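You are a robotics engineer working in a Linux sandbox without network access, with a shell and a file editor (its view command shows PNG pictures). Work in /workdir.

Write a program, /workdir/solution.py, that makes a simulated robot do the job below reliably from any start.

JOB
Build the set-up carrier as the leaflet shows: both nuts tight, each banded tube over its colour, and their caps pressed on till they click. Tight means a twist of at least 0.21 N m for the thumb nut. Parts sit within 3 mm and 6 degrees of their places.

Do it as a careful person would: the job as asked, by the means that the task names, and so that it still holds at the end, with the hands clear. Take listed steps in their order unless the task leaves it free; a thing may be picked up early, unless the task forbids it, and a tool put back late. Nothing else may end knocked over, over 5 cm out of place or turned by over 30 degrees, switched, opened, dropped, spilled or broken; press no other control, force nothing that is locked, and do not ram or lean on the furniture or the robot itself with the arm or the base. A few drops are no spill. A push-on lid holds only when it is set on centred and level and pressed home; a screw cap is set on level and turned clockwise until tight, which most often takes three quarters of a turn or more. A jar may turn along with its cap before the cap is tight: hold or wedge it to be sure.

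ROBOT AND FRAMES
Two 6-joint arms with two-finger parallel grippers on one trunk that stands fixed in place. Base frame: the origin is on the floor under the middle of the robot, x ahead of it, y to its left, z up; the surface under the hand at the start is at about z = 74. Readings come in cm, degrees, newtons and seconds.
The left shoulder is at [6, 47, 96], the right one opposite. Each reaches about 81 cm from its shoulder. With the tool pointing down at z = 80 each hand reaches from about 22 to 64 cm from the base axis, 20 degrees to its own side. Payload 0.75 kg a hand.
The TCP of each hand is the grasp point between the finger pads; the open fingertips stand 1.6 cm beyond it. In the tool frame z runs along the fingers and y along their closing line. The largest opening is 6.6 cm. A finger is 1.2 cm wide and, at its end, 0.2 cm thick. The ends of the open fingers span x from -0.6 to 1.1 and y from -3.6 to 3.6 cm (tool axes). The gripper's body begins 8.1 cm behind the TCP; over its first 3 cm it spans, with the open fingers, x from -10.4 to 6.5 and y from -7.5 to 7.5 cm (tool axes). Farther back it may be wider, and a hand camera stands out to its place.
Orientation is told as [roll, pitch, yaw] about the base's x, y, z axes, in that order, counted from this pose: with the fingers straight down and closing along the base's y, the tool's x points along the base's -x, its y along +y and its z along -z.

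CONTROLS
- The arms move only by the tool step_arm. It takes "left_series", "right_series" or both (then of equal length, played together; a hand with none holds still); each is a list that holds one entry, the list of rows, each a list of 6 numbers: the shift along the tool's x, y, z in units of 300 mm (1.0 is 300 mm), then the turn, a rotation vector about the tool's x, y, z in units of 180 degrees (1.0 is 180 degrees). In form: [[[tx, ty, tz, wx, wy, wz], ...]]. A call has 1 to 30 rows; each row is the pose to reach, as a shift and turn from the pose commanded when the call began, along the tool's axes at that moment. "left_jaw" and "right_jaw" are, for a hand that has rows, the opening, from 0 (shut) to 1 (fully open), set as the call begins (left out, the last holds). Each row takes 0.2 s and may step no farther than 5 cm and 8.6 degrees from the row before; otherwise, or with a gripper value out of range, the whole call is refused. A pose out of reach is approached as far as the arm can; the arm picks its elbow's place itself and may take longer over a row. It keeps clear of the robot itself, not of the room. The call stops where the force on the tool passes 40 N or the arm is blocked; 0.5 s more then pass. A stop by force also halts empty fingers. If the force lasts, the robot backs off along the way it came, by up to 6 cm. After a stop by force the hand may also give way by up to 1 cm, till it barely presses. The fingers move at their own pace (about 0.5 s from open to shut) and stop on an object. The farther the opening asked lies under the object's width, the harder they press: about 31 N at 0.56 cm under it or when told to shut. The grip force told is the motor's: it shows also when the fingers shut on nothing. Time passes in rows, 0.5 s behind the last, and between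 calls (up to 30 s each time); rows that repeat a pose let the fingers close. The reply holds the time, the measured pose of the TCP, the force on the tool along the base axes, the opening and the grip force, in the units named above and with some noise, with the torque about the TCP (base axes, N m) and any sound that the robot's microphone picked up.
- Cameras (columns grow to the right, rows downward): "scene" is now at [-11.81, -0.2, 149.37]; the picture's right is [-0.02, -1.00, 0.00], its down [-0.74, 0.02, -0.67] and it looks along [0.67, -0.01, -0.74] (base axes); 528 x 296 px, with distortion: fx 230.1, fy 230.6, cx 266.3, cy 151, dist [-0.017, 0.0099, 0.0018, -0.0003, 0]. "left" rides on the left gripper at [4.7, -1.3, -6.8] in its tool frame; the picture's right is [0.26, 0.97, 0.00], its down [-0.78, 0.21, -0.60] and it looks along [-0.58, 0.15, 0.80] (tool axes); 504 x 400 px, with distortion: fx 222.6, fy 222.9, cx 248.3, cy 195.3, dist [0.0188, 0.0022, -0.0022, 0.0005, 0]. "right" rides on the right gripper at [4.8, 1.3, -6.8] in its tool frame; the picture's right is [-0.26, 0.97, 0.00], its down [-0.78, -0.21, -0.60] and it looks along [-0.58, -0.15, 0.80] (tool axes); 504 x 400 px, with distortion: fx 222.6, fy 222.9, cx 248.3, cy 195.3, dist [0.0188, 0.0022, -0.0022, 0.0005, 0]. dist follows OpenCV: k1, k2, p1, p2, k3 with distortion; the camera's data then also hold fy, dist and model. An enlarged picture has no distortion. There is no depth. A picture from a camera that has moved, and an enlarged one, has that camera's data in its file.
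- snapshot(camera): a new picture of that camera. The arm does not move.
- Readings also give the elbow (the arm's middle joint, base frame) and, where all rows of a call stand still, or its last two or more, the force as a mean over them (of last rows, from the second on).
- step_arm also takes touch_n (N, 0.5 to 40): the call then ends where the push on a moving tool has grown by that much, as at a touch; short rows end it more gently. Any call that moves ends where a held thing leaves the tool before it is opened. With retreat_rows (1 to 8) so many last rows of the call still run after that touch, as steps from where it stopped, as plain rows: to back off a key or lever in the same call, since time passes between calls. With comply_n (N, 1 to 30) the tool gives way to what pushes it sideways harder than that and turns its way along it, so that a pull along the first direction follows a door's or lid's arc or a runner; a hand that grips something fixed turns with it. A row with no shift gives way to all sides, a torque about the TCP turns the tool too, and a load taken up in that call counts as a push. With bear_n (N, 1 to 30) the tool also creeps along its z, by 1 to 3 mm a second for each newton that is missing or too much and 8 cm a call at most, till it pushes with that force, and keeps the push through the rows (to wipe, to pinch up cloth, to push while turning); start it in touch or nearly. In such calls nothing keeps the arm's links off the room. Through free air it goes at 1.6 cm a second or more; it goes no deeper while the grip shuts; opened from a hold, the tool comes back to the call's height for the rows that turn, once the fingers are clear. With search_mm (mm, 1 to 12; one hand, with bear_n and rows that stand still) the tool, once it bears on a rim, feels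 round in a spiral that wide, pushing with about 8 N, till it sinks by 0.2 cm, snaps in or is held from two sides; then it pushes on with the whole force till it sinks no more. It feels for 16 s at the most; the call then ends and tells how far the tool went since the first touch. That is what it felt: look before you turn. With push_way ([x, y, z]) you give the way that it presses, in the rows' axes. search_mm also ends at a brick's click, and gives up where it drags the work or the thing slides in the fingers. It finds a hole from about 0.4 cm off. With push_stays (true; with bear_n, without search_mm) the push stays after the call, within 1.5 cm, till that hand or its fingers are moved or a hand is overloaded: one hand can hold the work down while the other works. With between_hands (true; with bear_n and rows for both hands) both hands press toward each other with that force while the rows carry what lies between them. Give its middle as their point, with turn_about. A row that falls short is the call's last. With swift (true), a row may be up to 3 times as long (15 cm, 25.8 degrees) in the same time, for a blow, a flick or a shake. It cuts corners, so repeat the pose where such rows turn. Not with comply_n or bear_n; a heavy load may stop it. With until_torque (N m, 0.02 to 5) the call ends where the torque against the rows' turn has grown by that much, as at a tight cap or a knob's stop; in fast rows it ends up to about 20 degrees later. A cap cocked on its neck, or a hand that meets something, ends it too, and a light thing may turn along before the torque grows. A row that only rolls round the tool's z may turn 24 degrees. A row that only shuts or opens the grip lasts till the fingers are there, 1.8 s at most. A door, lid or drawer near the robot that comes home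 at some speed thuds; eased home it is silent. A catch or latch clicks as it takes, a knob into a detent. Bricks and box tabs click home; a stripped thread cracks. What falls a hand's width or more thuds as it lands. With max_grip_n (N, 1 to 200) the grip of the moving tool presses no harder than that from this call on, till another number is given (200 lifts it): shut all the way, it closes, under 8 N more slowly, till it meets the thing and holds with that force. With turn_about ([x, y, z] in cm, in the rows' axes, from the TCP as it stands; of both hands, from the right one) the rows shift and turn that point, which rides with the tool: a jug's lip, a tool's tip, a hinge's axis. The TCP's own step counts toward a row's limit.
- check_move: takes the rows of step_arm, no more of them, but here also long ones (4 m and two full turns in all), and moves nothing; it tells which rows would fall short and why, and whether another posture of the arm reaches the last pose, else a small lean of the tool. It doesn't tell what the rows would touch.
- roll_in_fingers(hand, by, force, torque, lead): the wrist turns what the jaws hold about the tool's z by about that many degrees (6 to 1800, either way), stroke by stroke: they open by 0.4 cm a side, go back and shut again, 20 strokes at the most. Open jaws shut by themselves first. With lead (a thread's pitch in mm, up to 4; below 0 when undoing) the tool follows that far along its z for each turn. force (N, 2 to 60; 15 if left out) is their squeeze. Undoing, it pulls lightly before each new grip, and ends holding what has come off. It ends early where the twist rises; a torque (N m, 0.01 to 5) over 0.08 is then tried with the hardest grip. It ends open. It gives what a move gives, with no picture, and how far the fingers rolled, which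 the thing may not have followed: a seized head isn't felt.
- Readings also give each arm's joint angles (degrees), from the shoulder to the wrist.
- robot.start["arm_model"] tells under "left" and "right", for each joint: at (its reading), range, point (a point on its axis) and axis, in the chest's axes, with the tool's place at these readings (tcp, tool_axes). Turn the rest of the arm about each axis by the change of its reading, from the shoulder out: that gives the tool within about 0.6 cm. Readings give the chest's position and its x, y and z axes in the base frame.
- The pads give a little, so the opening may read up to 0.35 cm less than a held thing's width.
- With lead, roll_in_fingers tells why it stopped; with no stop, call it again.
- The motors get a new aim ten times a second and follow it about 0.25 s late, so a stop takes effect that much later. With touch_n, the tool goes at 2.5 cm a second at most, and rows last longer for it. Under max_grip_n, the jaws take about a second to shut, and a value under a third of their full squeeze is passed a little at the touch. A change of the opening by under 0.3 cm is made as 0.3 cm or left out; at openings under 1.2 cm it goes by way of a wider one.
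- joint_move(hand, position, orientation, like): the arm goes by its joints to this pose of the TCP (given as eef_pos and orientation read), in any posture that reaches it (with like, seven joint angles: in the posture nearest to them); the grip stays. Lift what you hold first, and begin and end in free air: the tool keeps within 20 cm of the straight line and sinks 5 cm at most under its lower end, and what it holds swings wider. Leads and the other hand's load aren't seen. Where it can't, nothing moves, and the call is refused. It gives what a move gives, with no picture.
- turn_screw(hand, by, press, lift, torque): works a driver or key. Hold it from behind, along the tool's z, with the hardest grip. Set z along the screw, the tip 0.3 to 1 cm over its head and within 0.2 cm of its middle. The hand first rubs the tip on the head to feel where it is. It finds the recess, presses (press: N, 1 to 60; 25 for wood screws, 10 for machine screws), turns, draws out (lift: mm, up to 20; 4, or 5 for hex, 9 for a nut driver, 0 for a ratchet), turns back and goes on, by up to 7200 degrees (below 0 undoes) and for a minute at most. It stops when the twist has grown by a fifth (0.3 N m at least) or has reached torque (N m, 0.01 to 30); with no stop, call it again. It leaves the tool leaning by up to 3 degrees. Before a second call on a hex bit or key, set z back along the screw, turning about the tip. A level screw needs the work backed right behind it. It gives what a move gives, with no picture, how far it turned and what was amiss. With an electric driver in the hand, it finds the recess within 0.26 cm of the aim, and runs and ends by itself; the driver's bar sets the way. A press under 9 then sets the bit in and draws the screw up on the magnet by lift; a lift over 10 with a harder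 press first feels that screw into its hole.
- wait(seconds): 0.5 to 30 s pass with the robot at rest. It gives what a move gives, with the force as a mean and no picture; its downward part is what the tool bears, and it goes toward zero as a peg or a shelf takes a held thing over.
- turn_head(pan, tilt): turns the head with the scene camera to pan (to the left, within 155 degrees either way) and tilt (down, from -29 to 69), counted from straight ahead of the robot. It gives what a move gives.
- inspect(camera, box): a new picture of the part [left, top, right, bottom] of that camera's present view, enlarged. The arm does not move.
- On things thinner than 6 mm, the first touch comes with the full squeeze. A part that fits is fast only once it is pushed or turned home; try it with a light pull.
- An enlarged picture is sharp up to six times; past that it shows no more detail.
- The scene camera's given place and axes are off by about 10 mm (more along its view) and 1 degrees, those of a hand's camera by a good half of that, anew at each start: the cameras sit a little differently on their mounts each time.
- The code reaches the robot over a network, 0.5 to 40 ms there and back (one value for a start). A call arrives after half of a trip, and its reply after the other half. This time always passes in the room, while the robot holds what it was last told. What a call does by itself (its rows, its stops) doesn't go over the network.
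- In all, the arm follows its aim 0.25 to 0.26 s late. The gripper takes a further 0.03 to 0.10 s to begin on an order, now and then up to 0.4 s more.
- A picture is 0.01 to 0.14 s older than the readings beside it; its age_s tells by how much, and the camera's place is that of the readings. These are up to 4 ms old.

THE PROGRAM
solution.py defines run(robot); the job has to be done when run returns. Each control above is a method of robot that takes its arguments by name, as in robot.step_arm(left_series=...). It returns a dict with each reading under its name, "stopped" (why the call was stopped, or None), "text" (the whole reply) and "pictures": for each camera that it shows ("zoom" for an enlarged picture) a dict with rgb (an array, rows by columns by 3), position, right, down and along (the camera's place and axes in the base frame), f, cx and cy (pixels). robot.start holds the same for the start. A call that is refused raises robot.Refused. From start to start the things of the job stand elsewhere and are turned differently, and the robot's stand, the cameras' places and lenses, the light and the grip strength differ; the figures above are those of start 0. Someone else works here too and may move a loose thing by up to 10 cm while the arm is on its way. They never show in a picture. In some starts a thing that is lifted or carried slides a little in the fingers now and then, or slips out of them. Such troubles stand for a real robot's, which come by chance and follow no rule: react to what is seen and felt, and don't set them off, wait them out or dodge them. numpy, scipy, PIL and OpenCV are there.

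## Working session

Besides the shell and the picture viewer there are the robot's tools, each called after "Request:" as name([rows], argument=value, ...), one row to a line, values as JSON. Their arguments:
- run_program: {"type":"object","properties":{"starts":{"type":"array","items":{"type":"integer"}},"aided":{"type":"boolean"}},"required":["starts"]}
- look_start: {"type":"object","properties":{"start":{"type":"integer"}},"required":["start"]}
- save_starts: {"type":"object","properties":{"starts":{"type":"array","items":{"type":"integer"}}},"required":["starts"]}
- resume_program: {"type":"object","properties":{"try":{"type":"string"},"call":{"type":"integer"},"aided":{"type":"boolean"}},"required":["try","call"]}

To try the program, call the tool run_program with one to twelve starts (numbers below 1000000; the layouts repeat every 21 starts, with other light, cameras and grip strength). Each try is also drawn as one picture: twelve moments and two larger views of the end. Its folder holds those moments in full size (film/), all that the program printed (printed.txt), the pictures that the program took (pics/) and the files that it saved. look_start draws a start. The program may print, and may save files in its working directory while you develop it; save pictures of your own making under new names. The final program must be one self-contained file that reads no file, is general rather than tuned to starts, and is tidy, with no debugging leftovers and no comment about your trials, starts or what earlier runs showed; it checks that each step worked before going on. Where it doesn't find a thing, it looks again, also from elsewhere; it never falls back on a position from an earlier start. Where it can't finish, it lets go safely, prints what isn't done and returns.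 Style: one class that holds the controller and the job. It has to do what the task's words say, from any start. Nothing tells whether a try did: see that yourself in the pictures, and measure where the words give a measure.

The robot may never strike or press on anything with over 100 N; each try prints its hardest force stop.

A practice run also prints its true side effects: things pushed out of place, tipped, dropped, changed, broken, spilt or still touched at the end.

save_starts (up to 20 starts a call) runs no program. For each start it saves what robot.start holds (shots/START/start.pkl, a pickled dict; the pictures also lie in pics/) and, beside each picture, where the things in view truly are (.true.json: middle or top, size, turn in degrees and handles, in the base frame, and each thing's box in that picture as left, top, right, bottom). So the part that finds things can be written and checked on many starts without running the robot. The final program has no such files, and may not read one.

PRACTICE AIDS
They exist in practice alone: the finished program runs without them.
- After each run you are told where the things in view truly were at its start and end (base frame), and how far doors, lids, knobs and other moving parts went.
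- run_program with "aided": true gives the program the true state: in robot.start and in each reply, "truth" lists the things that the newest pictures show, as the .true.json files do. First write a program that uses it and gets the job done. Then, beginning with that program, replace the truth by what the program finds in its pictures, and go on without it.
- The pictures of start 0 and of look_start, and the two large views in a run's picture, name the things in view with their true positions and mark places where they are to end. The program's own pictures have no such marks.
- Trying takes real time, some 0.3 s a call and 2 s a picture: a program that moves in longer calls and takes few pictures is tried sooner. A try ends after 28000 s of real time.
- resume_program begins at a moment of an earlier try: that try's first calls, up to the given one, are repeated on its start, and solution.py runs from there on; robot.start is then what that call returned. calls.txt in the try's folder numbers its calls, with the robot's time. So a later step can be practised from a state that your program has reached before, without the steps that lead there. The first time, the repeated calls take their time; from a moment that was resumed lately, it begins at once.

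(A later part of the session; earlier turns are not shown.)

```bash
cd /workdir && cat src/b_core.py
```

```text
class CarrierBuilder:
    """The controller for both arms and the job."""

    def __init__(self, robot):
        self.robot = robot
        self.reading = robot.start
        self.clicked = False
        self.random = np.random.RandomState(0)
        self.origin = np.eye(4)  # The working frame in the base frame.
        self.board = np.eye(4)  # The kit board in the working frame.
        self.head_fix = np.eye(4)
        self.balance = {}
        self.plate = Bag(kind="plate", pose=frame(PLATE_REST), place="rest")
        self.tubes = [Bag(kind="tube", pose=frame((x, y, 0)), place="holder") for x, y in HOLDERS]
        self.parts = [self.plate] + self.tubes
        self.left, self.right = self.arms = [self.make_arm("left", 1), self.make_arm("right", -1)]

    # ---- Readings and calibration

    def make_arm(self, name, sign):
        """An arm's state holds its joint offsets, its camera's mounting error and the board's shift."""
        start = self.robot.start
        model, chest = start["arm_model"][name], frame(start["chest position"], np.array(start["chest axes"]).T)
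        axes = squared(chest[:3, :3] @ np.array(model["tool_axes"]).T)
        spread = np.r_[np.array([1.5, 0.8, 0.8, 3, 1.5, 2]) * DEG, [0.6] * 3, [0.6 * DEG] * 3, 1.8, 1.5, 0.4]
        arm = Bag(name=name, sign=sign, zero=np.array(model["at"])[JOINTS] * DEG,
                  limits=np.array(model["range"])[JOINTS] * DEG, points=apply(chest, model["point"])[JOINTS],
                  axes=unit(np.array(model["axis"])[JOINTS] @ chest[:3, :3].T),
                  tool=frame(apply(chest, model["tcp"]), axes), state=np.zeros(15), cov=np.diag(spread ** 2),
                  mount=inverse(frame(start[name + "_eef_pos"], axes)) @ make_view(start["pictures"][name]).pose,
                  moves=0, held=None, grip=None, parked=False)
        self.read_arm(arm)
        arm.command, arm.seen_at = arm.q - lag(arm.q), arm.q
        return arm

    def read_arm(self, arm):
        def value(key):
            return np.array(self.reading[f"{arm.name}_{key}"])
        pose = frame(value("eef_pos"), Rotation.from_euler("xyz", value("orientation") * DEG).as_matrix() @ DOWN)
        arm.q = polish(arm, pose, value("joint angles")[JOINTS] * DEG)
        arm.opening, arm.force, arm.torque = float(value("opening")), value("wrist_force"), value("wrist_torque")

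    def call(self, control, **arguments):
        reply = getattr(self.robot, control)(**arguments)
        self.clicked |= any(sound in reply["text"].partition("heard")[2] for sound in ("snap", "click"))
        if "left_eef_pos" in reply:
            self.reading = reply
            for arm in self.arms:
                self.read_arm(arm)
                if arm.held:
                    arm.held.pose = self.tool(arm) @ arm.grip
        return reply

    def tool(self, arm, q=None, state=None):
        """Where the tool truly is at these readings."""
        state = arm.state if state is None else state
        return shifted(inverse(self.origin) @ chain(arm, (arm.q if q is None else q) + state[:6])[0], state[12:])

    def camera(self, arm, q, state):
        return self.tool(arm, q, state) @ nudged(arm.mount, state[6:12])

    def joints(self, arm, pose):
        """The readings at which the tool truly has this pose."""
        return angles(arm, self.origin @ shifted(pose, -arm.state[12:])) - arm.state[:6]

    def shoulder(self, arm):
        return apply(inverse(self.origin), arm.points[1]) + arm.state[12:]

    def heading(self, arm, point):
        way = np.asarray(point) - self.shoulder(arm)
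        return np.arctan2(way[1], way[0]) / DEG

    def stretch(self, arm, pose):
        return length(pose[:3, 3] - HAND * pose[:3, 2] - self.shoulder(arm))

    @staticmethod
    def learn(arm, effect, info, twist):
        """Kalman update from a fit that has moved a pose, which depends on the state, by a twist."""
        spread = effect @ arm.cov @ effect.T
        arm.state = arm.state + arm.cov @ effect.T @ np.linalg.solve(spread, twist)
        arm.cov = np.linalg.inv(np.linalg.inv(arm.cov) + effect.T @ info @ effect)

    def fit_camera(self, sights, guess, cov, tries=1):
        """Finds the pose of a camera, common to all the sights (view, edges from an eye)."""
        prior = np.linalg.inv(cov)

        def descend(pose, spans, edges):
            for span in spans:
                for view, _ in sights:
                    view.pose = pose
                matches = np.vstack([match_edges(view, rows, span, pose[:3, 3])
                                     for (view, _), rows in zip(sights, edges)])
                matches[:, :6] *= -1
                fit = solve_edges(matches, prior, gap(guess, pose))
                pose = fit.pose = nudged(pose, fit.twist)
            miss = gap(pose, guess)
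            fit.score = fit.found - 0.25 * fit.sought - 0.3 * miss @ prior @ miss
            return fit

        best = guess
        if tries > 1:
            coarse = [model(guess[:3, 3])[::3] * [1, 1, 1, 3, 3, 3, 1, 1] for _, model in sights]
            fits = [descend(nudged(guess, min(i, 1) * np.linalg.cholesky(cov) @ self.random.randn(6)),
                            (18, 12, 8, 5, 3), coarse) for i in range(tries)]
            top = max(fits, key=lambda f: f.score)
            for _ in range(min(tries, 30)):
                scatter = np.linalg.cholesky(np.linalg.inv(top.info / (4 * top.found + 1) + prior))
                fit = descend(nudged(top.pose, scatter @ self.random.randn(6)), (7, 5, 4, 3), coarse)
                top = max(top, fit, key=lambda f: f.score)
            best = top.pose
        return descend(best, (6, 4, 3, 2, 2), [model(best[:3, 3]) for _, model in sights])

    def fixed_solids(self):
        solids = [block(*BOARD, TABLE - 5, 0, self.board), block(-3.6, 3.6, -17.5, 17.5, 0, BED)]
        solids += [block(x - 1.8, x + 1.8, y - 1.8, y + 1.8, 0, 2.2, self.board) for x, y in HOLDERS]
        solids += [block(-17.6, -9.4, y - 0.5, y + 0.5, 0, 1.4, self.board) for y in (12.4, -12.4)]
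        for kind, places in (("pin", PINS), ("stud", STUDS)):
            solids += [s for y in places for s in part_solids(kind, frame((0, y, BED)))]
        return solids

    def solids(self, *but):
        return self.fixed_solids() + [s for part in self.parts if not any(part is other for other in but)
                                      for s in part_solids(part.kind, part.pose)]

    def board_edges(self, eye):
        near = apply(inverse(self.board), eye)
        rows = [oblong(-21.42, 11.45, -34.94, 34.94, 0, near), oblong(-20.91, -19.3, -7.5, 7.5, 0.02)]
        rows += [oblong(x - 1.77, x + 1.77, y - 1.77, y + 1.77, 2.2, near) for x, y in HOLDERS]
        rows = moved(self.board, np.vstack(rows))
        return np.vstack([rows, part_edges("plate", self.plate.pose, eye)]) if self.plate.place == "rest" else rows

    def carrier_edges(self, eye):
        rows = [line((3.57, -17.5, BED), (3.57, 17.5, BED)), line((-2.81, -16.5, BED), (-2.81, 16.5, BED))]
        for side in (1, -1):
            end = side * 17.47
            rows += [line((-3.5, end, BED), (3.5, end, BED), 1 if side * eye[1] < 17.5 else 0.2),
                     line((-3.5, side * 16.5, BED), (-2.9, side * 16.5, BED))]
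            rows += [line((-3.63, y + side * 2.02, 0.6), (-3.63, y + side * 2.02, 1.5)) for y in PINS]
        if self.plate.place == "set":
            rows += [oblong(*PLATE_SIZE[:4], PLATE_SEAT + z) + PLATE_PLAY * np.eye(8)[7] for z in (0, 0.6)]
        else:
            rows += [part_edges("pin", frame((0, y, BED)), eye) for y in PINS]
        rows += [part_edges("stud", frame((0, y, BED)), eye) for y in STUDS]
        return np.vstack(rows + [part_edges("cup", p.pose, eye) for p in self.parts if (p.kind, p.place) == ("cup", "set")])

    def landmarks(self, view, eye, board=True):
        """The edges of the carrier, and of the kit board, that can be seen from an eye."""
        rows = np.vstack([self.carrier_edges(eye), self.board_edges(eye)]) if board else self.carrier_edges(eye)
        rows = rows[unit(rows[:, :3] - eye) @ view.pose[:3, 2] > 0.45]
        return rows[~pierced(self.solids() + view.fingers, rows[:, :3], eye, inset=0.05)]

    def move_origin(self, by):
        back = inverse(by)
        self.origin, self.board, self.head_fix = self.origin @ by, back @ self.board, back @ self.head_fix
        for arm in self.arms:
            arm.state[12:] = back[:3, :3] @ arm.state[12:]
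        for part in self.parts:
            if part.place == "held" or (np.abs(part.pose[:2, 3]) > (3.6, 17.5)).any():
                part.pose = back @ part.pose

    def follow_carrier(self, view, guess, cov, fit):
        """Takes the working frame along if the picture fits clearly better with the carrier slid on the board."""
        slides = [np.r_[0, 0.3, 0, 0, 0, 0]]
        slides += [np.r_[1, 0, 0, 0, 0, -1 / y] * (0.02 + 0.2 * ramp(view.tool[1, 3] / y, -1, 1)) for y in STUDS]
        effect = np.stack([np.r_[s[:3] + np.cross(s[3:], guess[:3, 3]), s[3:]] for s in slides], 1)
        loose = effect @ effect.T + np.diag(np.repeat([0.02, 0.2 * DEG], 3) ** 2)
        rows = self.landmarks(view, guess[:3, 3], False)
        alone = max((self.fit_camera([(view, lambda eye: rows)], nudged(guess, effect @ (along, across, across)), loose)
                     for along, across in ((0, 0), (1, 1), (1, -1), (-1, 1), (-1, -1), (0, 2.5), (0, -2.5), (0, 4), (0, -4))),
                    key=lambda f: f.score)
        self.slid = [gap(guess, alone.pose)[:3], alone.share, alone.sought, fit.found]
        if alone.share < 0.55 or alone.sought < 80 or length(gap(alone.pose, guess)[:3]) < 0.14:
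            return False
        by = nudged(np.eye(4), effect.T @ np.linalg.solve(loose, gap(guess, alone.pose)) @ slides)
        self.move_origin(by)
        view.fingers = finger_solids(inverse(by) @ view.tool, view.opening)
        both = self.fit_camera([(view, lambda eye: self.landmarks(view, eye))], inverse(by) @ guess, cov)
        self.slid.append(both.score - fit.score)
        if both.score > fit.score + 8 + 0.03 * fit.sought:
            return True
        self.move_origin(inverse(by))
        return False

    def set_balance(self, name, view):
        """White balance from the grey board."""
        x, y = np.mgrid[-18:11:1.0, -34:35:1.0].reshape(2, -1)
        points = np.c_[x, y, 0 * x]
        uv, inside = project(view, points)
        uv = uv[inside][~pierced(self.solids() + view.fingers, points[inside], view.pose[:3, 3])]
        if len(uv) > 150:
            grey = pixels(view.rgb, uv) + 1
            self.balance[name] = np.array([0.96, 1, 1.05]) / np.median(grey / grey[:, 1:2], axis=0)
        view.balance = self.balance.get(name, np.ones(3))

    def snap(self, arm):
        view = make_view(self.call("snapshot", camera=arm.name)["pictures"][arm.name])
        view.q, view.opening = arm.q, arm.opening
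        return view

    def look(self, arm, view=None, tries=1):
        """A hand camera's picture, placed by the kit's edges; it also refines the arm's calibration."""
        view = view or self.snap(arm)
        drift = 0.02 + 0.06 * min(np.abs(view.q - arm.seen_at).max() / (20 * DEG), 1)
        arm.cov[:6, :6] += np.diag((drift * DEG * np.array([0.5, 0.7, 0.7, 1, 1, 1])) ** 2)
        arm.seen_at = view.q
        guess = self.place_view(arm, view)
        effect = np.stack([gap(self.camera(arm, view.q, arm.state + 1e-4 * e), guess) / 1e-4 for e in np.eye(15)], 1)
        cov, sights = effect @ arm.cov @ effect.T, [(view, lambda eye: self.landmarks(view, eye))]
        fit = self.fit_camera(sights, guess, cov, tries)
        if tries == 1 and fit.share < 0.85 and abs(view.tool[0, 3]) < 8 and self.follow_carrier(view, guess, cov, fit):
            guess = self.place_view(arm, view)
            fit = self.fit_camera(sights, guess, cov)
        if fit.share < 0.5 and fit.sought > 200:
            wide = self.fit_camera(sights, self.place_view(arm, view), 25 * cov, 20)
            if wide.share > max(fit.share + 0.15, 0.55):
                fit, arm.cov = wide, 25 * arm.cov
        if fit.share > 0.35:
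            self.learn(arm, effect, fit.info, gap(fit.pose, guess))
        view.fit = fit
        self.place_view(arm, view)
        self.set_balance(arm.name, view)
        return view

    def place_view(self, arm, view):
        view.pose, view.tool = self.camera(arm, view.q, arm.state), self.tool(arm, view.q)
        view.fingers = finger_solids(view.tool, view.opening)
        return view.pose

    def calibrate(self, arm):
        """Finds the camera's mounting from the fingers, then the joints' offsets from the kit."""
        views = []
        for x, y, z, swing, lean, jaw in ((-11, 7, 19, 20, 5, 6.6), (-7, 14, 18, -35, 12, 6.6), (-14, 16, 19, 45, 0, 3),
                                          (-16, 4, 16, 0, 25, 4.5), (-6, 6, 16, 10, 20, 6.6)):
            place = np.array([x, y * arm.sign, z], float)
            self.travel(arm, self.within_reach(arm, place, self.heading(arm, place) + swing * arm.sign, lean), jaw)
            views.append(self.snap(arm))
        sights = [(view, lambda eye, view=view: finger_edges(view.opening)) for view in views]
        fit = self.fit_camera(sights, arm.mount, arm.cov[6:12, 6:12], 60)
        self.learn(arm, np.eye(15)[6:12], fit.info / 4, gap(fit.pose, arm.mount))
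        state, cov = arm.state, arm.cov
        for first in range(len(views)):
            arm.state, arm.cov = state.copy(), cov.copy()
            shares = [self.look(arm, view, 20 if i else 200).fit.share
                      for i, view in enumerate(views[first:] + views[:first])]
            if fit.share > 0.5 and sorted(shares)[1] > 0.45:
                return
        raise RuntimeError(f"the {arm.name} hand's camera does not make out the kit")

    # ---- Moving

    def play(self, arm, commands, jaw=None, **options):
        """Sends commanded joint angles as rows; tells whether they all ran."""
        for first in range(0, len(commands), 30):
            back = inverse(chain(arm, arm.command)[0])
            rows = [gap(back @ chain(arm, c)[0], np.eye(4)) / np.repeat([30, np.pi], 3)
                    for c in commands[first:first + 30]]
            options[arm.name + "_series"] = [np.array(rows).tolist()]
            if jaw is not None:
                options[arm.name + "_jaw"] = float(np.clip(jaw / 6.6, 0, 1))
            stopped = self.call("step_arm", **options)["stopped"]
            arm.command = commands[first:first + 30][-1]
            if stopped or np.abs(arm.q - lag(arm.q) - arm.command).max() > 12 * DEG:
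                arm.command, arm.moves = arm.q - lag(arm.q), 0
                return False
        return True

    def follow(self, arm, waypoints, pace=3.0, jaw=None, rest=0, free=True, spin=6.0, **options):
        """Leads the joints through waypoints, commanding each ahead by its sag and friction."""
        arm.parked = False
        commands, q, way = [], arm.q, np.zeros(6)
        for goal in waypoints:
            stages = [chain(arm, q + (goal - q) * t)[0] for t in np.linspace(0, 1, 5)]
            steps = np.array([gap(b, a) for a, b in zip(stages, stages[1:])]).reshape(4, 2, 3)
            n = int(4 * (np.linalg.norm(steps, axis=2) / [pace, spin * DEG]).max()) + 1
            way = np.clip((goal - q) / (0.06 * DEG), -1, 1)
            commands += [stage - lag(stage, way) for stage in np.linspace(q, goal, n + 1)[1:]]
            q = goal
        first = gap(chain(arm, commands[0])[0], chain(arm, arm.command)[0])
        n = int(max(length(first[:3]) / 4.5, length(first[3:]) / (7.5 * DEG))) + 1
        commands = [arm.command + (commands[0] - arm.command) * i / n for i in range(1, n)] + commands
        done = self.play(arm, commands + commands[-1:] * rest, jaw, **options)
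        if done and free:
            arm.moves += 1
            arm.command = arm.command + max(0.35, 1 / arm.moves) * np.abs(way) * (arm.q - q)
        return done

    def glide(self, arm, pose, pace=1.5, **options):
        """Moves the tool along a straight line."""
        start = self.tool(arm)
        way = gap(pose, start)
        n = int(length(way[:3]) / (0.95 * pace)) + 1
        return self.follow(arm, [self.joints(arm, nudged(start, way * (i + 1) / n)) for i in range(n)], pace, **options)

    def settle(self, arm, pose, point=(0, 0, 1), across=0.1, along=0.15, angle=1.0, rounds=10):
        """Corrects until a point that rides with the tool is where the pose puts it."""
        for i in range(rounds + 1):
            now = self.tool(arm)
            miss, twist = apply(pose, point) - apply(now, point), gap(pose, now)[3:]
            slack = 1 + 0.1 * i
            if length(miss[:2]) < across * slack and abs(miss[2]) < along * slack and length(twist) < angle * DEG * slack:
                return True
            if i == rounds:
                break
            if length(twist) > 0.8 * angle * DEG:
                goal = self.joints(arm, pose)
            else:
                jac = np.stack([apply(self.tool(arm, arm.q + 1e-4 * e), point) - apply(now, point)
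                                for e in np.eye(6)[:3]], 1) / 1e-4
                goal = arm.q + np.r_[np.linalg.solve(jac.T @ jac + np.eye(3), jac.T @ miss), 0, 0, 0]
            self.follow(arm, [goal])
        return False

    def set_jaw(self, arm, opening, rows=4, **options):
        self.play(arm, [arm.command] * rows, opening, **options)

    def press(self, arm, point, force=31):
        """Bears straight down at a point of the tool, through the joints' give, up to a click or that force."""
        pose, jac = chain(arm, arm.q)
        give = -(jac[2] + np.cross(jac[3:].T, pose[:3, :3] @ point)[:, 2]) / STIFFNESS
        rest, start = arm.command, apply(pose, point)
        for push in range(4, force + 9, 4):
            if not self.play(arm, [rest + give * (push - 2)] + [rest + give * push] * 2):
                return
            stray = length((apply(chain(arm, arm.q)[0], point) - start)[:2])
            if self.clicked or arm.force[2] > force or stray > 0.45:
                break
        self.play(arm, [rest + give * push * share for share in (0.75, 0.5, 0.25, 0)])

    @staticmethod
    def clearance(arm, poses, opening, solids, load=None):
        """The room that each ball of the hand, and of its load, has at each of the poses."""
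        balls, poses = hand_balls(opening, arm.sign), np.asarray(poses)
        if load is not None:
            balls = np.vstack([balls, load])
        points = balls[:, :3] @ poses[:, :3, :3].transpose(0, 2, 1) + poses[:, None, :3, 3]
        leaflet = 17 + 0.25 * points[..., 2] - points[..., 0] + np.maximum(np.abs(points[..., 1]) - 26, 0)
        return np.minimum(distance(solids, points), np.minimum(leaflet, points[..., 2] - TABLE)) - balls[:, 3]

    @staticmethod
    def load(arm):
        if not arm.held:
            return None
        if arm.held.kind == "plate":
            points = [(x, y, 0) for x in (-2.8, 0, 2.8) for y in np.linspace(-17, 17, 24)]
        else:
            r, top = max(SHAPES[arm.held.kind].drums)[0], height(arm.held.kind)
            points = np.vstack([ring(0, 0, z, r)[::4, :3] for z in np.linspace(0, top, int(top / 1.5) + 2)])
        return np.c_[apply(arm.grip, points), np.zeros(len(points))]

    def reaches(self, arm, pose, limit=59.6):
        if not 16 < self.stretch(arm, pose) < limit:
            return False
        q = self.joints(arm, pose)
        return bool((q > arm.limits[:, 0] + 5 * DEG).all() and (q < arm.limits[:, 1] - 5 * DEG).all()
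                    and q[4] > 15 * DEG and abs(q[3]) < 85 * DEG)

    def within_reach(self, arm, place, yaw, lean):
        return self.drawn_in(arm, frame(place, leaning(yaw, lean)))

    def drawn_in(self, arm, pose):
        """The pose, brought back towards the shoulder as far as the reach demands."""
        back = unit((self.shoulder(arm) - pose[:3, 3]) * [1, 1, 0])
        while self.stretch(arm, pose) > 60:
            pose = shifted(pose, 0.25 * back)
        return pose

    def travel(self, arm, pose, jaw=None):
        """Goes to a pose over the lowest way that is clear, with the other arm out of the way."""
        self.park(self.left if arm is self.right else self.right)
        self.cross(arm, pose, jaw)

    def cross(self, arm, pose, jaw=None):
        start, solids, load = self.tool(arm), self.solids(arm.held), self.load(arm)
        opening = max(arm.opening, jaw or 0)
        need = min(1.8, self.clearance(arm, [start, pose], opening, solids, load).min() - 0.1)
        if length(start[:2, 3] - pose[:2, 3]) > 4:
            need = max(need, 1.2)
        for level in np.arange(min(start[2, 3], pose[2, 3], 33), 34, 1.5):
            ends = [self.drawn_in(arm, shifted(p, Z * (level - p[2, 3]))) if level > p[2, 3] else p
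                    for p in (start, pose)]
            a, b = (self.joints(arm, p) for p in ends)
            passed = [self.tool(arm, a + (b - a) * t) for t in np.linspace(0, 1, 30)]
            if self.clearance(arm, passed, opening, solids, load).min() > need:
                break
        legs = [[self.joints(arm, nudged(p, gap(to, p) * t)) for t in np.linspace(0, 1, int(abs(to - p)[2, 3] / 2) + 2)[1:]]
                if to is not p else [] for p, to in ((start, ends[0]), (ends[1], pose))]
        if not self.follow(arm, legs[0] + [b] + legs[1], jaw=jaw, rest=1):
            return False
        if length(gap(pose, self.tool(arm))[:3]) > 0.8:
            self.follow(arm, [self.joints(arm, pose)])
        return True

    def park(self, arm):
        if not arm.parked:
            self.cross(arm, inverse(self.origin) @ frame((28, 50 * arm.sign, 100), DOWN))
            arm.parked = True

    # ---- The head camera

    def head_view(self, points=None):
        """The head camera's picture, enlarged round the given points."""
        if points is None:
            self.scene = make_view(self.call("snapshot", camera="scene")["pictures"]["scene"])
            return self.scene
        uv = project(self.scene, apply(inverse(self.head_fix), points))[0]
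        half = np.maximum(np.ptp(uv, axis=0) / self.scene.size, 1 / 6).max() * self.scene.size / 2
        centre = np.clip((uv.min(0) + uv.max(0)) / 2, half, self.scene.size - half)
        box = np.clip(np.r_[centre - half, centre + half], 0, np.tile(self.scene.size, 2))
        view = make_view(self.call("inspect", camera="scene", box=[int(v) for v in box])["pictures"]["zoom"])
        view.given, view.pose = view.pose, self.head_fix @ view.pose
        return view

    def head_look(self, x0, x1, y0, y1, top=6):
        view = self.head_view(np.array([(x, y, z) for x in (x0, x1) for y in (y0, y1) for z in (TABLE, top)]))
        cov = np.diag(np.repeat([0.3, 0.15 * DEG], 3) ** 2)
        view.fit = self.fit_camera([(view, lambda eye: self.landmarks(view, eye))], view.pose, cov)
        view.pose = view.fit.pose
        self.set_balance("scene", view)
        return view

    def board_guesses(self, view):
        """Likely poses of the board, from the picture's edges as seen from above."""
        x, y = np.mgrid[5:100:0.5, -75:75:0.5]
        uv = project(view, np.dstack([x, y, np.full_like(x, BOARD_HEIGHT + BED)]))[0]
        above = cv2.remap(view.layers, uv.astype(np.float32), None, cv2.INTER_LINEAR, borderMode=cv2.BORDER_REPLICATE)
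        slopes = [np.minimum(np.linalg.norm(np.gradient(above, axis=i), axis=2), 12) for i in (0, 1)]
        eye = view.pose[:3, 3] - (52, 0, BOARD_HEIGHT)
        rows = self.landmarks(Bag(pose=frame(eye, view.pose[:3, :3]), fingers=[]), eye)
        guesses = []
        for yaw in np.arange(-30, 31, 2) * DEG:
            seen = moved(frame(axes=turn(Z * yaw)), rows)
            flat = eye + (seen[:, :3] - eye) * ((BED - eye[2]) / (seen[:, 2] - eye[2]))[:, None]
            low, score = flat[:, :2].min(0) - 1, 0
            cells = np.rint(2 * (flat[:, :2] - low)).astype(int)
            for i in (0, 1):
                stencil = np.zeros(cells.max(0) + 3, np.float32)
                np.add.at(stencil, tuple(cells.T), np.abs(seen[:, 4 - i]))
                stencil = cv2.GaussianBlur(stencil, (0, 0), 1) - cv2.GaussianBlur(stencil, (0, 0), 4)
                score = score + cv2.matchTemplate(slopes[i], stencil, cv2.TM_CCORR)
            i, j = np.unravel_index(score.argmax(), score.shape)
            guesses.append((score.max(), frame((x[i, j] - low[0], y[i, j] - low[1], BOARD_HEIGHT), turn(Z * yaw))))
        return [pose for _, pose in sorted(guesses, key=lambda g: -g[0])[:2]]

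    def find_board(self):
        for arm in self.arms:
            start = chain(arm, arm.q)[0]
            over = shifted(start, Z * max(0, 101 - start[2, 3]))
            self.follow(arm, [angles(arm, over), angles(arm, frame((28, 50 * arm.sign, 100), DOWN))], jaw=6.6)
            arm.parked = True
        corners = np.array([(x, y, 0) for x in (-26, 16) for y in (-40, 40)])
        for pan, dip in ((0, 52), (0, 45), (20, 52), (-20, 52)):
            self.call("turn_head", pan=pan, tilt=dip)
            self.call("wait", seconds=0.5)
            for guess in self.board_guesses(self.head_view()):
                self.head_fix = inverse(guess)
                view = self.head_view(corners)
                swing = np.eye(6)
                swing[:3, 3:] = np.cross(view.pose[:3, 3], np.eye(3))
                cov = swing @ np.diag(np.repeat([0.8, 1.2 * DEG], 3) ** 2) @ swing.T
                cov[:3, :3] += 2.5 ** 2 * np.outer(view.pose[:3, 2], view.pose[:3, 2])
                fit = self.fit_camera([(view, lambda eye: self.landmarks(view, eye))], view.pose, cov, 40)
                if fit.share > 0.5:
                    self.head_fix = fit.pose @ inverse(view.given)
                    board, eye = inverse(self.head_fix), view.given[:3, 3]
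                    place = eye + (board[:3, 3] - eye) * (eye[2] - BOARD_HEIGHT) / (eye[2] - board[2, 3])
                    reach = np.sqrt(length(board[:3, 3] - eye) ** 2 - (eye[2] - BOARD_HEIGHT) ** 2)
                    place[:2] = (place[:2] + eye[:2] + unit(place[:2] - eye[:2]) * reach) / 2
                    self.origin = frame(place, turn(Z * np.arctan2(-board[0, 1], board[1, 1])))
                    return
        raise RuntimeError("the kit board is not to be seen")
```

```bash
cd /workdir && cat src/c_parts.py src/d_grasp.py
```

```text
    # ---- Finding and measuring parts

    def support(self, x, y):
        """The height at which a loose part would stand."""
        u, v, _ = np.moveaxis(apply(inverse(self.board), np.stack([x, y, 0 * x], -1)), -1, 0)
        floor = np.where((u > BOARD[0]) & (u < BOARD[1]) & (np.abs(v) < BOARD[3]), 0.0, TABLE)
        floor = np.where((np.abs(x) < 3.6) & (np.abs(y) < 17.5), BED, floor)
        over = apply(inverse(self.plate.pose), np.stack([x, y, floor], -1))
        on_plate = (np.abs(over[..., :2]) < (2.8, 17)).all(-1) & (self.plate.place != "held")
        return np.where(on_plate, self.plate.pose[2, 3] + 0.6, floor)

    def screens(self, view, kind, but=None):
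        """What can hide a part of this kind without having its colour."""
        alike = ("cup", "nut") if kind in ("cup", "nut") else (kind,)
        return self.fixed_solids()[1:] + view.fingers + [
            s for p in self.parts if p is not but and p.kind not in alike for s in part_solids(p.kind, p.pose)]

    @staticmethod
    def cover(view, points, solids, image):
        """For each row of points: the share of the visible ones that have the colour, and the share that is visible."""
        uv, seen = project(view, points)
        colour = pixels(image, uv) * seen
        likely = (colour.mean(1) > 0.15) | (len(points) == 1)
        seen[likely] &= ~pierced(solids, points[likely].reshape(-1, 3), view.pose[:3, 3],
                                 inset=-0.15).reshape(-1, points.shape[1])
        return likely * (colour * seen).sum(1) / (seen.sum(1) + 0.12 * (~seen).sum(1)), seen.mean(1)

    def spot(self, view, kind, area, but=None):
        """The most likely centre of a part of this kind in an area, apart from the known parts, or None."""
        image = tint(view, kind).copy()
        for part in self.parts:
            if part is not but and part.kind in ("cup", "nut", "cap") and (part.kind == "cap") == (kind == "cap"):
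                image[silhouette(view, part.kind, part.pose, 0.3)] *= 0.35 if kind == "cup" else 0
        x, y = np.mgrid[area[0]:area[1]:0.4, area[2]:area[3]:0.4].reshape(2, -1)
        centres = np.c_[x, y, self.support(x, y) + height(kind) / 2]
        score = self.cover(view, centres[:, None] + filling(kind), self.screens(view, kind, but), image)[0]
        best = (score > score.max() - 0.02) & (np.linalg.norm(centres - centres[score.argmax()], axis=1) < 2)
        return centres[best].mean(0) if score.max() > (0.6 if kind == "cup" else 0.4) else None

    def fit_part(self, part, views, start, guess, prior, spans=(10, 7, 5, 3, 2.5, 2.5), coarse=2):
        """Lays a part's edges on the pictures; the first, coarse rounds go by its outline and colour."""
        kind, centre = part.kind, frame(apply(inverse(part.pose), middle(part)))
        pose, guess = start @ centre, guess @ centre
        others, solids = [], self.solids(part)
        for view in views:
            sight = view.pose[:3, 3] + np.outer(np.linspace(0, 1, 60), pose[:3, 3] - view.pose[:3, 3])
            near = 18 if kind == "plate" else 2.5 + height(kind) / 2
            others.append([s for s in solids if ((sight > s.low - near) & (sight < s.high + near)).all(1).any()]
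                          + view.fingers)
        for i, span in enumerate(spans):
            own, matches = part_solids(kind, pose @ inverse(centre)), []
            for view, solids in zip(views, others):
                eye, layers = view.pose[:3, 3], None
                rows = part_edges(kind, pose @ inverse(centre), eye)
                rows = rows[~pierced(own[:2 if kind == "cup" else None] + solids, rows[:, :3], eye, inset=0.02)]
                if i < coarse and kind in ("cup", "nut", "cap"):
                    aside = 0.12 * unit(np.cross(rows[:, 3:6], rows[:, :3] - eye))
                    rows = rows[pierced(own, rows[:, :3] + aside, eye, True) != pierced(own, rows[:, :3] - aside, eye, True)]
                    layers = 60 * cv2.GaussianBlur(tint(view, kind), (0, 0), 1)
                matches.append(match_edges(view, rows, span, pose[:3, 3], layers))
            fit = solve_edges(np.vstack(matches), prior, gap(guess, pose))
            pose = nudged(pose, fit.twist)
        fit.pose = pose @ inverse(centre)
        fit.spread = np.sqrt(np.diag(np.linalg.inv(fit.info + prior)))
        fit.score = (fit.share + self.overlap(part, views, fit.pose)) / 2 if kind in ("cup", "nut", "cap") else fit.share
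        return fit

    def overlap(self, part, views, pose):
        """How well a pose explains the part's colour round it, from 0 to 1."""
        both = either = 0.0
        for view in views:
            inner = silhouette(view, part.kind, pose)
            v, u = np.nonzero(silhouette(view, part.kind, pose, 0.7))
            uv = np.c_[u, v][self.random.permutation(len(u))[:700]]
            rays = unit(np.c_[(uv - view.centre) / view.focal, np.ones(len(uv))])
            points = apply(view.pose, rays * (length(apply(pose, Z * height(part.kind) / 2) - view.pose[:3, 3]) - 1))
            alike = [s for p in self.parts if p is not part and p.kind != "plate" for s in part_solids(p.kind, p.pose)
                     if (p.kind == "cap") == (part.kind == "cap")]
            uv = uv[~pierced(alike + view.fingers, points, view.pose[:3, 3], True, -0.1)
                    & ~pierced(self.screens(view, part.kind, part), points, view.pose[:3, 3])]
            colour, shape = pixels(tint(view, part.kind), uv), pixels(inner, uv)
            both, either = both + (colour * shape).sum(), either + np.maximum(colour, shape).sum()
        return both / (either + 5)

    def fit_loose(self, part, views):
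        """The pose of a loose part near its last place: standing flat if that fits, else lying any way."""
        kind, half = part.kind, height(part.kind) / 2
        shifts = np.mgrid[-1.8:1.9:0.3, -1.8:1.9:0.3, -1.2:1.3:0.3].reshape(3, -1).T
        points = (middle(part) + shifts)[:, None] + filling(kind)[::2] @ part.pose[:3, :3].T
        score = np.mean([self.cover(view, points, self.screens(view, kind, part), tint(view, kind))[0]
                         for view in views], 0) - 0.03 * np.linalg.norm(shifts * (1, 1, 2), axis=1)
        centre = middle(part) + shifts[score > score.max() - 0.02].mean(0)

        def attempt(place, axis, prior):
            pose = frame(place - half * axis, upright(axis))
            return self.fit_part(part, views, pose, pose, prior, (14, 10, 7, 5, 3, 2.5, 2.5), 3)

        eye, flats = views[-1].pose[:3, 3], []
        floors = set(self.support(*(centre[:2, None] + np.array([[-2, -2, 2, 2], [-2, 2, -2, 2]]))))
        for floor in floors:
            place = eye + (centre - eye) * (floor + half - eye[2]) / (centre[2] - eye[2])
            fit = attempt(place, Z, firmness(np.eye(3), (2, 2, 0.003), 0.03))
            if self.support(*fit.pose[:2, 3]) == floor:
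                flats.append(fit)
        flat = max(flats, key=lambda f: f.score, default=Bag(score=0.0))
        flat.flat = True
        if flat.score > (0.75 if floors == {0.0} else 0.92):
            return flat
        outward = [-X, X, -Y, Y][int(np.argmin(np.abs(centre[[0, 0, 1, 1]] - BOARD)))]
        axes = [turn(Z * swing * DEG) @ (Z * np.cos(lean * DEG) + outward * np.sin(lean * DEG))
                for lean, swings in ((15, (0,)), (35, (0, 90, 180, 270)), (60, (-40, 0, 40)),
                                     (90, range(0, 360, 45)), (180, (0,))) for swing in swings]
        fits = [attempt(centre, axis, firmness(np.eye(3), (2, 2, 0.6), 30)) for axis in axes + [part.pose[:3, 2]]]
        best = max(fits, key=lambda f: f.score - 0.0003 * tilt(f.pose))
        best.flat = False
        return flat if flat.score > best.score - (0.08 if tilt(best.pose) < 7 else 0.03) else best

    def place_by(self, part, views):
        """Updates a loose part's pose from pictures; tells whether they show it."""
        fit = self.fit_loose(part, views)
        if fit.score > 0.5:
            part.pose, part.flat = fit.pose, fit.flat
        return fit.score > 0.5

    def confirm(self, tube, views):
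        """Measures how a tube leans in its holder or cup; tells whether it is there."""
        seat = frame(tube.pose[:3, 3])
        foot = np.eye(6)
        foot[:3, 3:] = np.cross(np.eye(3), -Z * height("tube") / 2).T
        fit = self.fit_part(tube, views, tube.pose, seat, foot.T @ firmness(np.eye(3), (0.1, 0.1, 0.02), 1.5) @ foot)
        self.fit = fit
        if fit.share > 0.4:
            tube.pose = frame(seat[:3, 3], upright(unit(apply(fit.pose, Z * height("tube")) - seat[:3, 3])))
        return fit.share > 0.4

    def forget(self, part):
        self.parts, part.place = [p for p in self.parts if p is not part], "lost"

    def loose(self, *kinds):
        return [part for part in self.parts if part.place == "loose" and part.kind in kinds]

    def discover(self, view, area, kind):
        """Adds the lacking parts of a kind that a picture shows in an area."""
        while sum(p.kind == kind for p in self.parts) < len(STUDS if kind == "nut" else PINS):
            centre = self.spot(view, kind, area)
            if centre is None:
                break
            part = Bag(kind=kind, pose=frame(centre - Z * height(kind) / 2), place="loose", flat=True)
            self.place_by(part, [view])
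            self.parts.append(part)

    def track(self, view, reach=28):
        """Follows the loose parts within reach of a camera that are no longer where they were."""
        for part in self.loose("cup", "nut", "cap"):
            was, kind = middle(part), part.kind
            if length(was - view.pose[:3, 3]) > reach:
                continue
            share, seen = self.cover(view, (was + filling(kind))[None], self.screens(view, kind), tint(view, kind))
            if seen[0] > 0.6 and share[0] < (0.45 if part.flat else 0.2):
                centre = self.spot(view, kind, np.repeat(was[:2], 2) + (-11, 11, -11, 11), part)
                if centre is None:
                    self.forget(part)
                else:
                    part.pose = frame(centre - Z * height(kind) / 2)
                    self.place_by(part, [view])

    def survey(self):
        """Brings the loose cups, nuts and caps up to date with the head camera."""
        for arm in self.arms:
            self.park(arm)
        views = [(self.head_look(-26, 15, y0 - 2, y1 + 2), (-26, 15.5, y0, y1)) for y0, y1 in ((0, 39), (-39.5, 0.4))]
        for view, _ in views:
            self.track(view, np.inf)
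        for kind in ("cup", "nut", "cap"):
            for view, area in views:
                self.discover(view, area, kind)

    def search(self, kind):
        """Looks for a loose part of a kind: with the head, then farther out with each hand's camera."""
        self.survey()
        for x, y, swing in ((6, 8, 0), (8, 28, 30), (-8, 36, 70), (-22, 30, -30), (-20, 6, -20)):
            for arm in self.arms[::-1 if kind == "cap" else 1]:
                if self.loose(kind):
                    return
                place = np.array([x - 4, y * arm.sign, 20.0])
                self.travel(arm, self.within_reach(arm, place, self.heading(arm, place) + swing * arm.sign, 5), 6.6)
                self.discover(self.look(arm), np.repeat([x, y * arm.sign], 2) + (-14, 14, -16, 16), kind)

    def match_colours(self):
        """The tubes in the order of the pins, by their bands and the colours on the carrier."""
        view = self.head_look(-5, 9, -33, 13, 11)

        def colour(points):
            points = points[~pierced(self.solids(), points, view.pose[:3, 3])]
            rgb = np.median(pixels(view.rgb, project(view, points)[0]), axis=0) + 5 if len(points) else np.ones(3)
            return rgb / rgb.sum()

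        label = np.vstack([line((-3.7, -1.7, z), (-3.7, 1.7, z), step=0.1)[:, :3] for z in (0.8, 1.05, 1.3)])
        band = np.vstack([ring(0, 0, z, 1.26)[:, :3] for z in (6.5, 7, 7.5)])
        labels = np.array([colour(label + Y * y) for y in PINS])
        bands = np.array([colour(apply(tube.pose, band)) for tube in self.tubes])
        self.colours = labels, bands
        return [self.tubes[i] for i in linear_sum_assignment(((labels[:, None] - bands) ** 2).sum(2))[1]]

    # ---- Planning how a part gets to its place

    def holds(self, arm, part, pose, rock=0, solids=None):
        """For each way to hold the part (lean, level): the cost and tool pose of the best that is free at a pose.
        With rock, the part may be tilted by that much, so that the tool leans less."""
        spec, heading = HOLDS[part.kind], self.heading(arm, pose[:3, 3])
        radius, rest = SHAPES[part.kind].drums[0][0], upright(pose[:3, 2])
        ways = []
        for lean in LEANS:
            eased = np.clip(np.clip(lean, -20, 34), lean - rock, lean + rock)
            for swing in range(-165, 181, 15):
                axes = rest @ leaning(heading + swing, eased)
                axis = axes @ leaning(0, lean)[2]
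                foot = pose[:3, 3] + Z * radius * abs(np.sin((lean - eased) * DEG))
                for rank, level in enumerate(spec.levels if axes[2, 2] < -0.5 else ()):
                    tool = frame(foot + level * axis - axes @ PAD, axes)
                    stretch = self.stretch(arm, tool)
                    if 22 < stretch < 59.6:
                        cost = (0.8 * rank + ramp(stretch, 56.5, 59.6) ** 2 + abs(swing) / 70 + abs(lean - eased) / 10
                                + 5 * (1 + axes[2, 2]) + 2 * abs(axes[2, 1]) + 2 * max(axes[2, 0], 0))
                        ways.append(Bag(key=(lean, level), tool=tool, cost=cost, pose=frame(foot, upright(axis))))
        best = {}
        if ways:
            room = self.clearance(arm, [w.tool for w in ways], spec.width + 1.1, solids or self.solids(part))
            for way, least, crowding in zip(ways, room.min(1), np.exp(-np.maximum(room, 0) / 0.4).sum(1)):
                way.cost += 0.2 * crowding + 100 * (least < 0.1)
            for way in sorted(ways, key=lambda w: w.cost):
                if way.cost < 100 and way.key not in best and self.reaches(arm, way.tool):
                    best[way.key] = way
        return best

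    @staticmethod
    def matched(arm, takes, leaves):
        """The cheapest transfer with the same hold at both ends, or None."""
        plans = [Bag(arm=arm, take=takes[key].tool, leave=way.tool, goal=way.pose, onto=None,
                     cost=takes[key].cost + way.cost) for key, way in leaves.items() if key in takes]
        return min(plans, key=lambda p: p.cost, default=None)

    def stations(self, part, arms):
        """Places within the reach of these arms where a part can be set down to be taken anew."""
        if part.kind == "tube":
            seats = [(0, y, TUBE_SEAT) for y in PINS] + [apply(self.board, (x, y, 0)) for x, y in HOLDERS]
            return [frame(seat) for seat in seats if all(length(t.pose[:3, 3] - seat) > 2.5 for t in self.tubes)]
        radius = SHAPES[part.kind].drums[0][0]
        x, y = np.mgrid[BOARD[0] + radius + 0.85:BOARD[1] - radius - 1:0.5, -30:31].reshape(2, -1)
        points = np.c_[x, y, np.full_like(x, 1.4)]
        room = distance(self.solids(part)[1:], points) - radius
        far = np.max([np.linalg.norm((points - self.shoulder(arm))[:, :2], axis=1) for arm in arms], 0)
        cost = (np.maximum(far, 54) / 4 - 1.5 * np.minimum(room, 3) + 100 * (room < 0.8)
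                + 0.03 * np.linalg.norm(points - part.pose[:3, 3], axis=1))
        places = []
        while cost.min() < 100 and len(places) < 3:
            places.append(frame(points[cost.argmin()] * (1, 1, 0)))
            cost[np.linalg.norm(points - points[cost.argmin()], axis=1) < 5] = 200
        return places

    def shut_in(self, part):
        """Whether what is built before a loose part's turn will keep the hands from it."""
        later = [("cup", (0, y, BED)) for y in PINS] + [("plate", PLATE_REST if part.kind == "cup" else Z * PLATE_SEAT)]
        later += [("tube", (0, y, TUBE_SEAT) if part.kind == "cap" else (*xy, 0)) for y, xy in zip(PINS, HOLDERS)]
        solids = self.fixed_solids() + [s for kind, place in later for s in part_solids(kind, frame(place))]
        pose = frame(middle(part) * (1, 1, 0))
        return len({lean for arm in self.arms for lean, _ in self.holds(arm, part, pose, solids=solids)}) < 2

    def plan(self, part, goal):
        """The next transfer that brings a part nearer to its goal: straight there, or to a station."""
        takes = {arm.name: self.holds(arm, part, part.pose) for arm in self.arms}
        leaves = {arm.name: self.holds(arm, part, goal) for arm in self.arms}
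        plans = []
        for arm in self.arms:
            direct = self.matched(arm, takes[arm.name], leaves[arm.name])
            if direct:
                direct.final = True
                plans.append(direct)
        least = min((way.cost for ways in leaves.values() for way in ways.values()), default=0)
        for first in self.arms:
            start = min((way.cost for way in takes[first.name].values()), default=None)
            for second in self.arms:
                if start is None or not leaves[second.name] or any(p.cost < start + least + 4.5 for p in plans):
                    continue
                for station in self.stations(part, (first, second)):
                    there = self.matched(first, takes[first.name], self.holds(first, part, station, HOLDS[part.kind].rock))
                    onward = there and self.matched(second, self.holds(second, part, station), leaves[second.name])
                    if onward:
                        there.final, there.cost = False, there.cost + onward.cost + 3
                        plans.append(there)
                        if part.kind != "tube":
                            break
        return min(plans, key=lambda p: p.cost, default=None)

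    # ---- Taking and leaving parts

    def vantage(self, arm, tool, back=7.0, opening=6.6):
        """A free pose from which the hand's camera looks at what the tool would grip."""
        ways = (unit(0.3 * Z - tool[:3, 2]), unit(1.5 * Z - tool[:3, 2]), Z)
        poses = [self.drawn_in(arm, shifted(tool, way * (back + more))) for more in (0, 2, 4, 7) for way in ways]
        free = self.clearance(arm, poses, opening, self.solids()).min(1) > 0.6
        return poses[free.argmax() if free.any() else -1]

    def side_views(self, arm, point):
        """Two pictures of a point, from its left and its right."""
        views = []
        for swing in (50, -50):
            axes = leaning(self.heading(arm, point) + swing, 12)
            self.travel(arm, self.vantage(arm, frame(point, axes)), 6.6)
            views.append(self.look(arm))
        return views

    def approach(self, part, goal):
        """Brings a hand over a loose part and measures it. Gives the plan and the pictures, or None."""
        for _ in range(4):
            plan, was = self.plan(part, goal), middle(part)
            arm = plan.arm if plan else min(self.arms, key=lambda a: length(self.shoulder(a) - was))
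            take = plan.take if plan else frame(was, leaning(self.heading(arm, was), 20))
            self.travel(arm, self.vantage(arm, take), 6.6)
            views = [self.look(arm)]
            self.track(views[0])
            if part.place == "lost":
                return None
            if length(middle(part) - was) > 2.5:
                continue
            if part.place != "loose":
                if not self.confirm(part, views):
                    self.forget(part)
                    return None
            elif not (self.place_by(part, views) and part.flat):
                views += self.side_views(arm, middle(part))
                if not self.place_by(part, views):
                    self.forget(part)
                    return None
            plan = self.plan(part, goal)
            if not plan:
                return None
            if plan.arm is arm:
                plan.views = views
                return plan
        return None

    def take(self, part, plan):
        """Grips a part as planned and lifts it clear; tells whether the hand has it."""
        arm, spec = plan.arm, HOLDS[part.kind]
        up = unit(Z - plan.take[:3, 1] * plan.take[2, 1])
        top = max(solid.high[2] for solid in part_solids(part.kind, part.pose))
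        rise = up * (top + 1.6 - apply(plan.take, PAD)[2]) / up[2]
        self.travel(arm, shifted(plan.take, rise), spec.width + 1.2)
        if part.place == "loose":
            view, was = self.look(arm), part.pose
            prior = firmness(np.eye(3), (0.3, 0.3, 0.003), 0.03) if part.flat else firmness(np.eye(3), 0.06, 2)
            fit = self.fit_part(part, [view], was, was, prior)
            if fit.score < 0.5 or length(gap(fit.pose, was)[:3]) > 0.7:
                self.track(view)
                return False
            part.pose, plan.take = fit.pose, shifted(plan.take, gap(fit.pose, was)[:3])
        self.settle(arm, shifted(plan.take, rise), PAD, 0.2, 0.6, 2, 3)
        self.glide(arm, shifted(plan.take, 0.15 * up), 0.8)
        self.settle(arm, plan.take, PAD, 0.12, 0.1, 2, 4)
        self.set_jaw(arm, 0, 5)
        if abs(arm.opening - spec.width + 0.1) > 0.55:
            self.let_go(arm, spec.width + 1.2, rise)
            return False
        grip = inverse(self.tool(arm)) @ part.pose
        grip = frame(grip[:3, 3] * (1, 0, 1), upright(unit(grip[:3, 2] * (1, 0, 1))))
        depth = 2.2 if part.place == "holder" else 5.0 if part.kind == "tube" and part.place != "loose" else 0.0
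        arm.held, arm.grip, part.place = part, grip, "held"
        self.check_grip(arm)
        self.glide(arm, shifted(self.tool(arm), Z * (depth + 2)), 0.8)
        return self.holding(arm)

    def holding(self, arm):
        """Whether the fingers still have the part; if not, it is given up as lost."""
        if arm.held and arm.opening < min(HOLDS[arm.held.kind].width - 1, 3):
            self.forget(arm.held)
            arm.held = None
        return arm.held is not None

    def check_grip(self, arm):
        """Measures how the part sits in the fingers; gives the picture if it shows the part there."""
        if not self.holding(arm):
            return None
        part, view = arm.held, self.look(arm)
        guess, axes = view.tool @ arm.grip, view.tool[:3, :3]
        fit = self.fit_part(part, [view], guess, guess, firmness(axes, (0.15, 0.05, 0.15), (1, 3, 1)))
        if fit.score < 0.68 or length(gap(fit.pose, guess)[:3]) > 0.2:
            pad = view.tool @ frame(PAD)
            slides = (0, 0.7, 1.4, 2.1, 2.8) if part.kind == "tube" else (-0.3, 0, 0.4, 0.8)
            starts = [shifted(pad @ frame(axes=turn(Y * swing * DEG)) @ inverse(pad) @ guess, -Z * slide)
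                      for slide in slides for swing in ((0, 5, -5) if part.kind in ("tube", "plate") else (0, 15, -15))]
            fits = [self.fit_part(part, [view], s, s, firmness(axes, (0.4, 0.05, 0.4), (2, 10, 2))) for s in starts]
            fit = max([fit] + fits, key=lambda f: f.score + 0.06 * (f is fit))
        arm.fit = fit
        if fit.score < 0.45:
            return None
        part.pose, arm.grip = fit.pose, inverse(view.tool) @ fit.pose
        return view

    @staticmethod
    def tool_for(plan, rise=0.0, offset=np.zeros(6)):
        """The tool's pose that brings the held part over its goal; a round part may turn about its axis."""
        grip, like, goal = plan.arm.grip, plan.leave[:3, :3], shifted(nudged(plan.goal, offset), Z * rise)
        if plan.arm.held.kind == "plate":
            return goal @ inverse(grip)
        axes = upright(goal[:3, 2]) @ upright(like @ grip[:3, 2]).T @ like
        return frame(goal[:3, 3] - axes @ grip[:3, 3], axes)

    def align(self, plan, rise, angle=1.0):
        """Carries the held part to just over its goal and lines it up; tells whether it is there."""
        arm, miss = plan.arm, None
        self.travel(arm, self.tool_for(plan, rise + 1.2))
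        for _ in range(4):
            view = self.check_grip(arm)
            if not view:
                return False
            if plan.onto and self.confirm(plan.onto, [view]):
                plan.goal = plan.onto.pose @ frame(Z * (CAP_SEAT - TUBE_SEAT))
            if miss is not None and length(gap(plan.goal, arm.held.pose)[:3] - miss) < 0.12:
                break
            self.settle(arm, self.tool_for(plan, rise), arm.grip[:3, 3], 0.12, 0.25, angle, 5)
            if self.holding(arm):
                miss = gap(plan.goal, arm.held.pose)[:3]
        return self.holding(arm)

    def lower(self, plan, stop=0.0, patience=6):
        """Feels the held part down to its goal; where it catches, lifts it a little and tries again.
        Tells how far over the goal it has stopped."""
        arm, offset, stuck, steps = plan.arm, np.zeros(6), 0, 0
        lowest = above = arm.held.pose[2, 3] - plan.goal[2, 3]
        while stuck < patience and above > stop + (0.3 if stuck else 0.15):
            aside = 0.1 * (stuck > 2) * np.r_[unit(self.random.randn(2)), 0, 0, 0, 0]
            aim = max(above - (0.6 if steps < 3 else 1.0), stop - 0.1) - 0.04 * stuck
            for rise in ([above + 0.3, aim] if stuck else [aim]):
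                self.glide(arm, self.tool_for(plan, rise, offset + aside), 0.5, free=False)
                if not self.holding(arm):
                    return above
            miss = gap(plan.goal, arm.held.pose) + aside
            offset[:2] = np.clip(offset[:2] + 0.4 * miss[:2], -0.6, 0.6)
            offset[5] = np.clip(offset[5] + 0.4 * miss[5], -DEG, DEG) * (arm.held.kind == "plate")
            above = -miss[2]
            stuck, lowest, steps = (0, above, steps + 1) if above < lowest - 0.2 else (stuck + 1, lowest, steps)
        return above

    def insert(self, plan, rise, stop=0.0, angle=1.0):
        """Brings the held part from a rise over its goal down to a stop; tells whether it has got there."""
        arm = plan.arm
        for _ in range(4):
            if self.holding(arm) and self.align(plan, rise, angle) and self.lower(plan, stop) < stop + 0.4:
                if self.check_grip(arm) and arm.held.pose[2, 3] - plan.goal[2, 3] < stop + 0.45:
                    return True
        return False

    def let_go(self, arm, opening, away):
        self.set_jaw(arm, opening)
        if arm.held:
            arm.held.place, arm.held.flat, arm.held = "loose", False, None
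        self.glide(arm, shifted(self.tool(arm), away), 0.8)

    def seated(self, arm, part, goal, sways=False):
        """Looks whether a part that has been let go sits at its goal; a cap sways with its tube."""
        for back in (3, 2):
            self.travel(arm, self.vantage(arm, self.tool(arm), back), 6.6)
            fit = self.fit_part(part, [self.look(arm)], goal, goal, firmness(np.eye(3), (0.3, 0.3, 0.15), 3))
            miss = gap(fit.pose, goal)
            part.pose, arm.fit = fit.pose, fit
            if fit.share > 0.5 and length(miss[:2]) < 0.3 + 0.6 * sways and abs(miss[2]) < 0.3 and tilt(fit.pose) < 6:
                self.forget(part)
                part.place, part.pose = "set", fit.pose if sways else goal
                self.parts.append(part)
                return True
        return False
```

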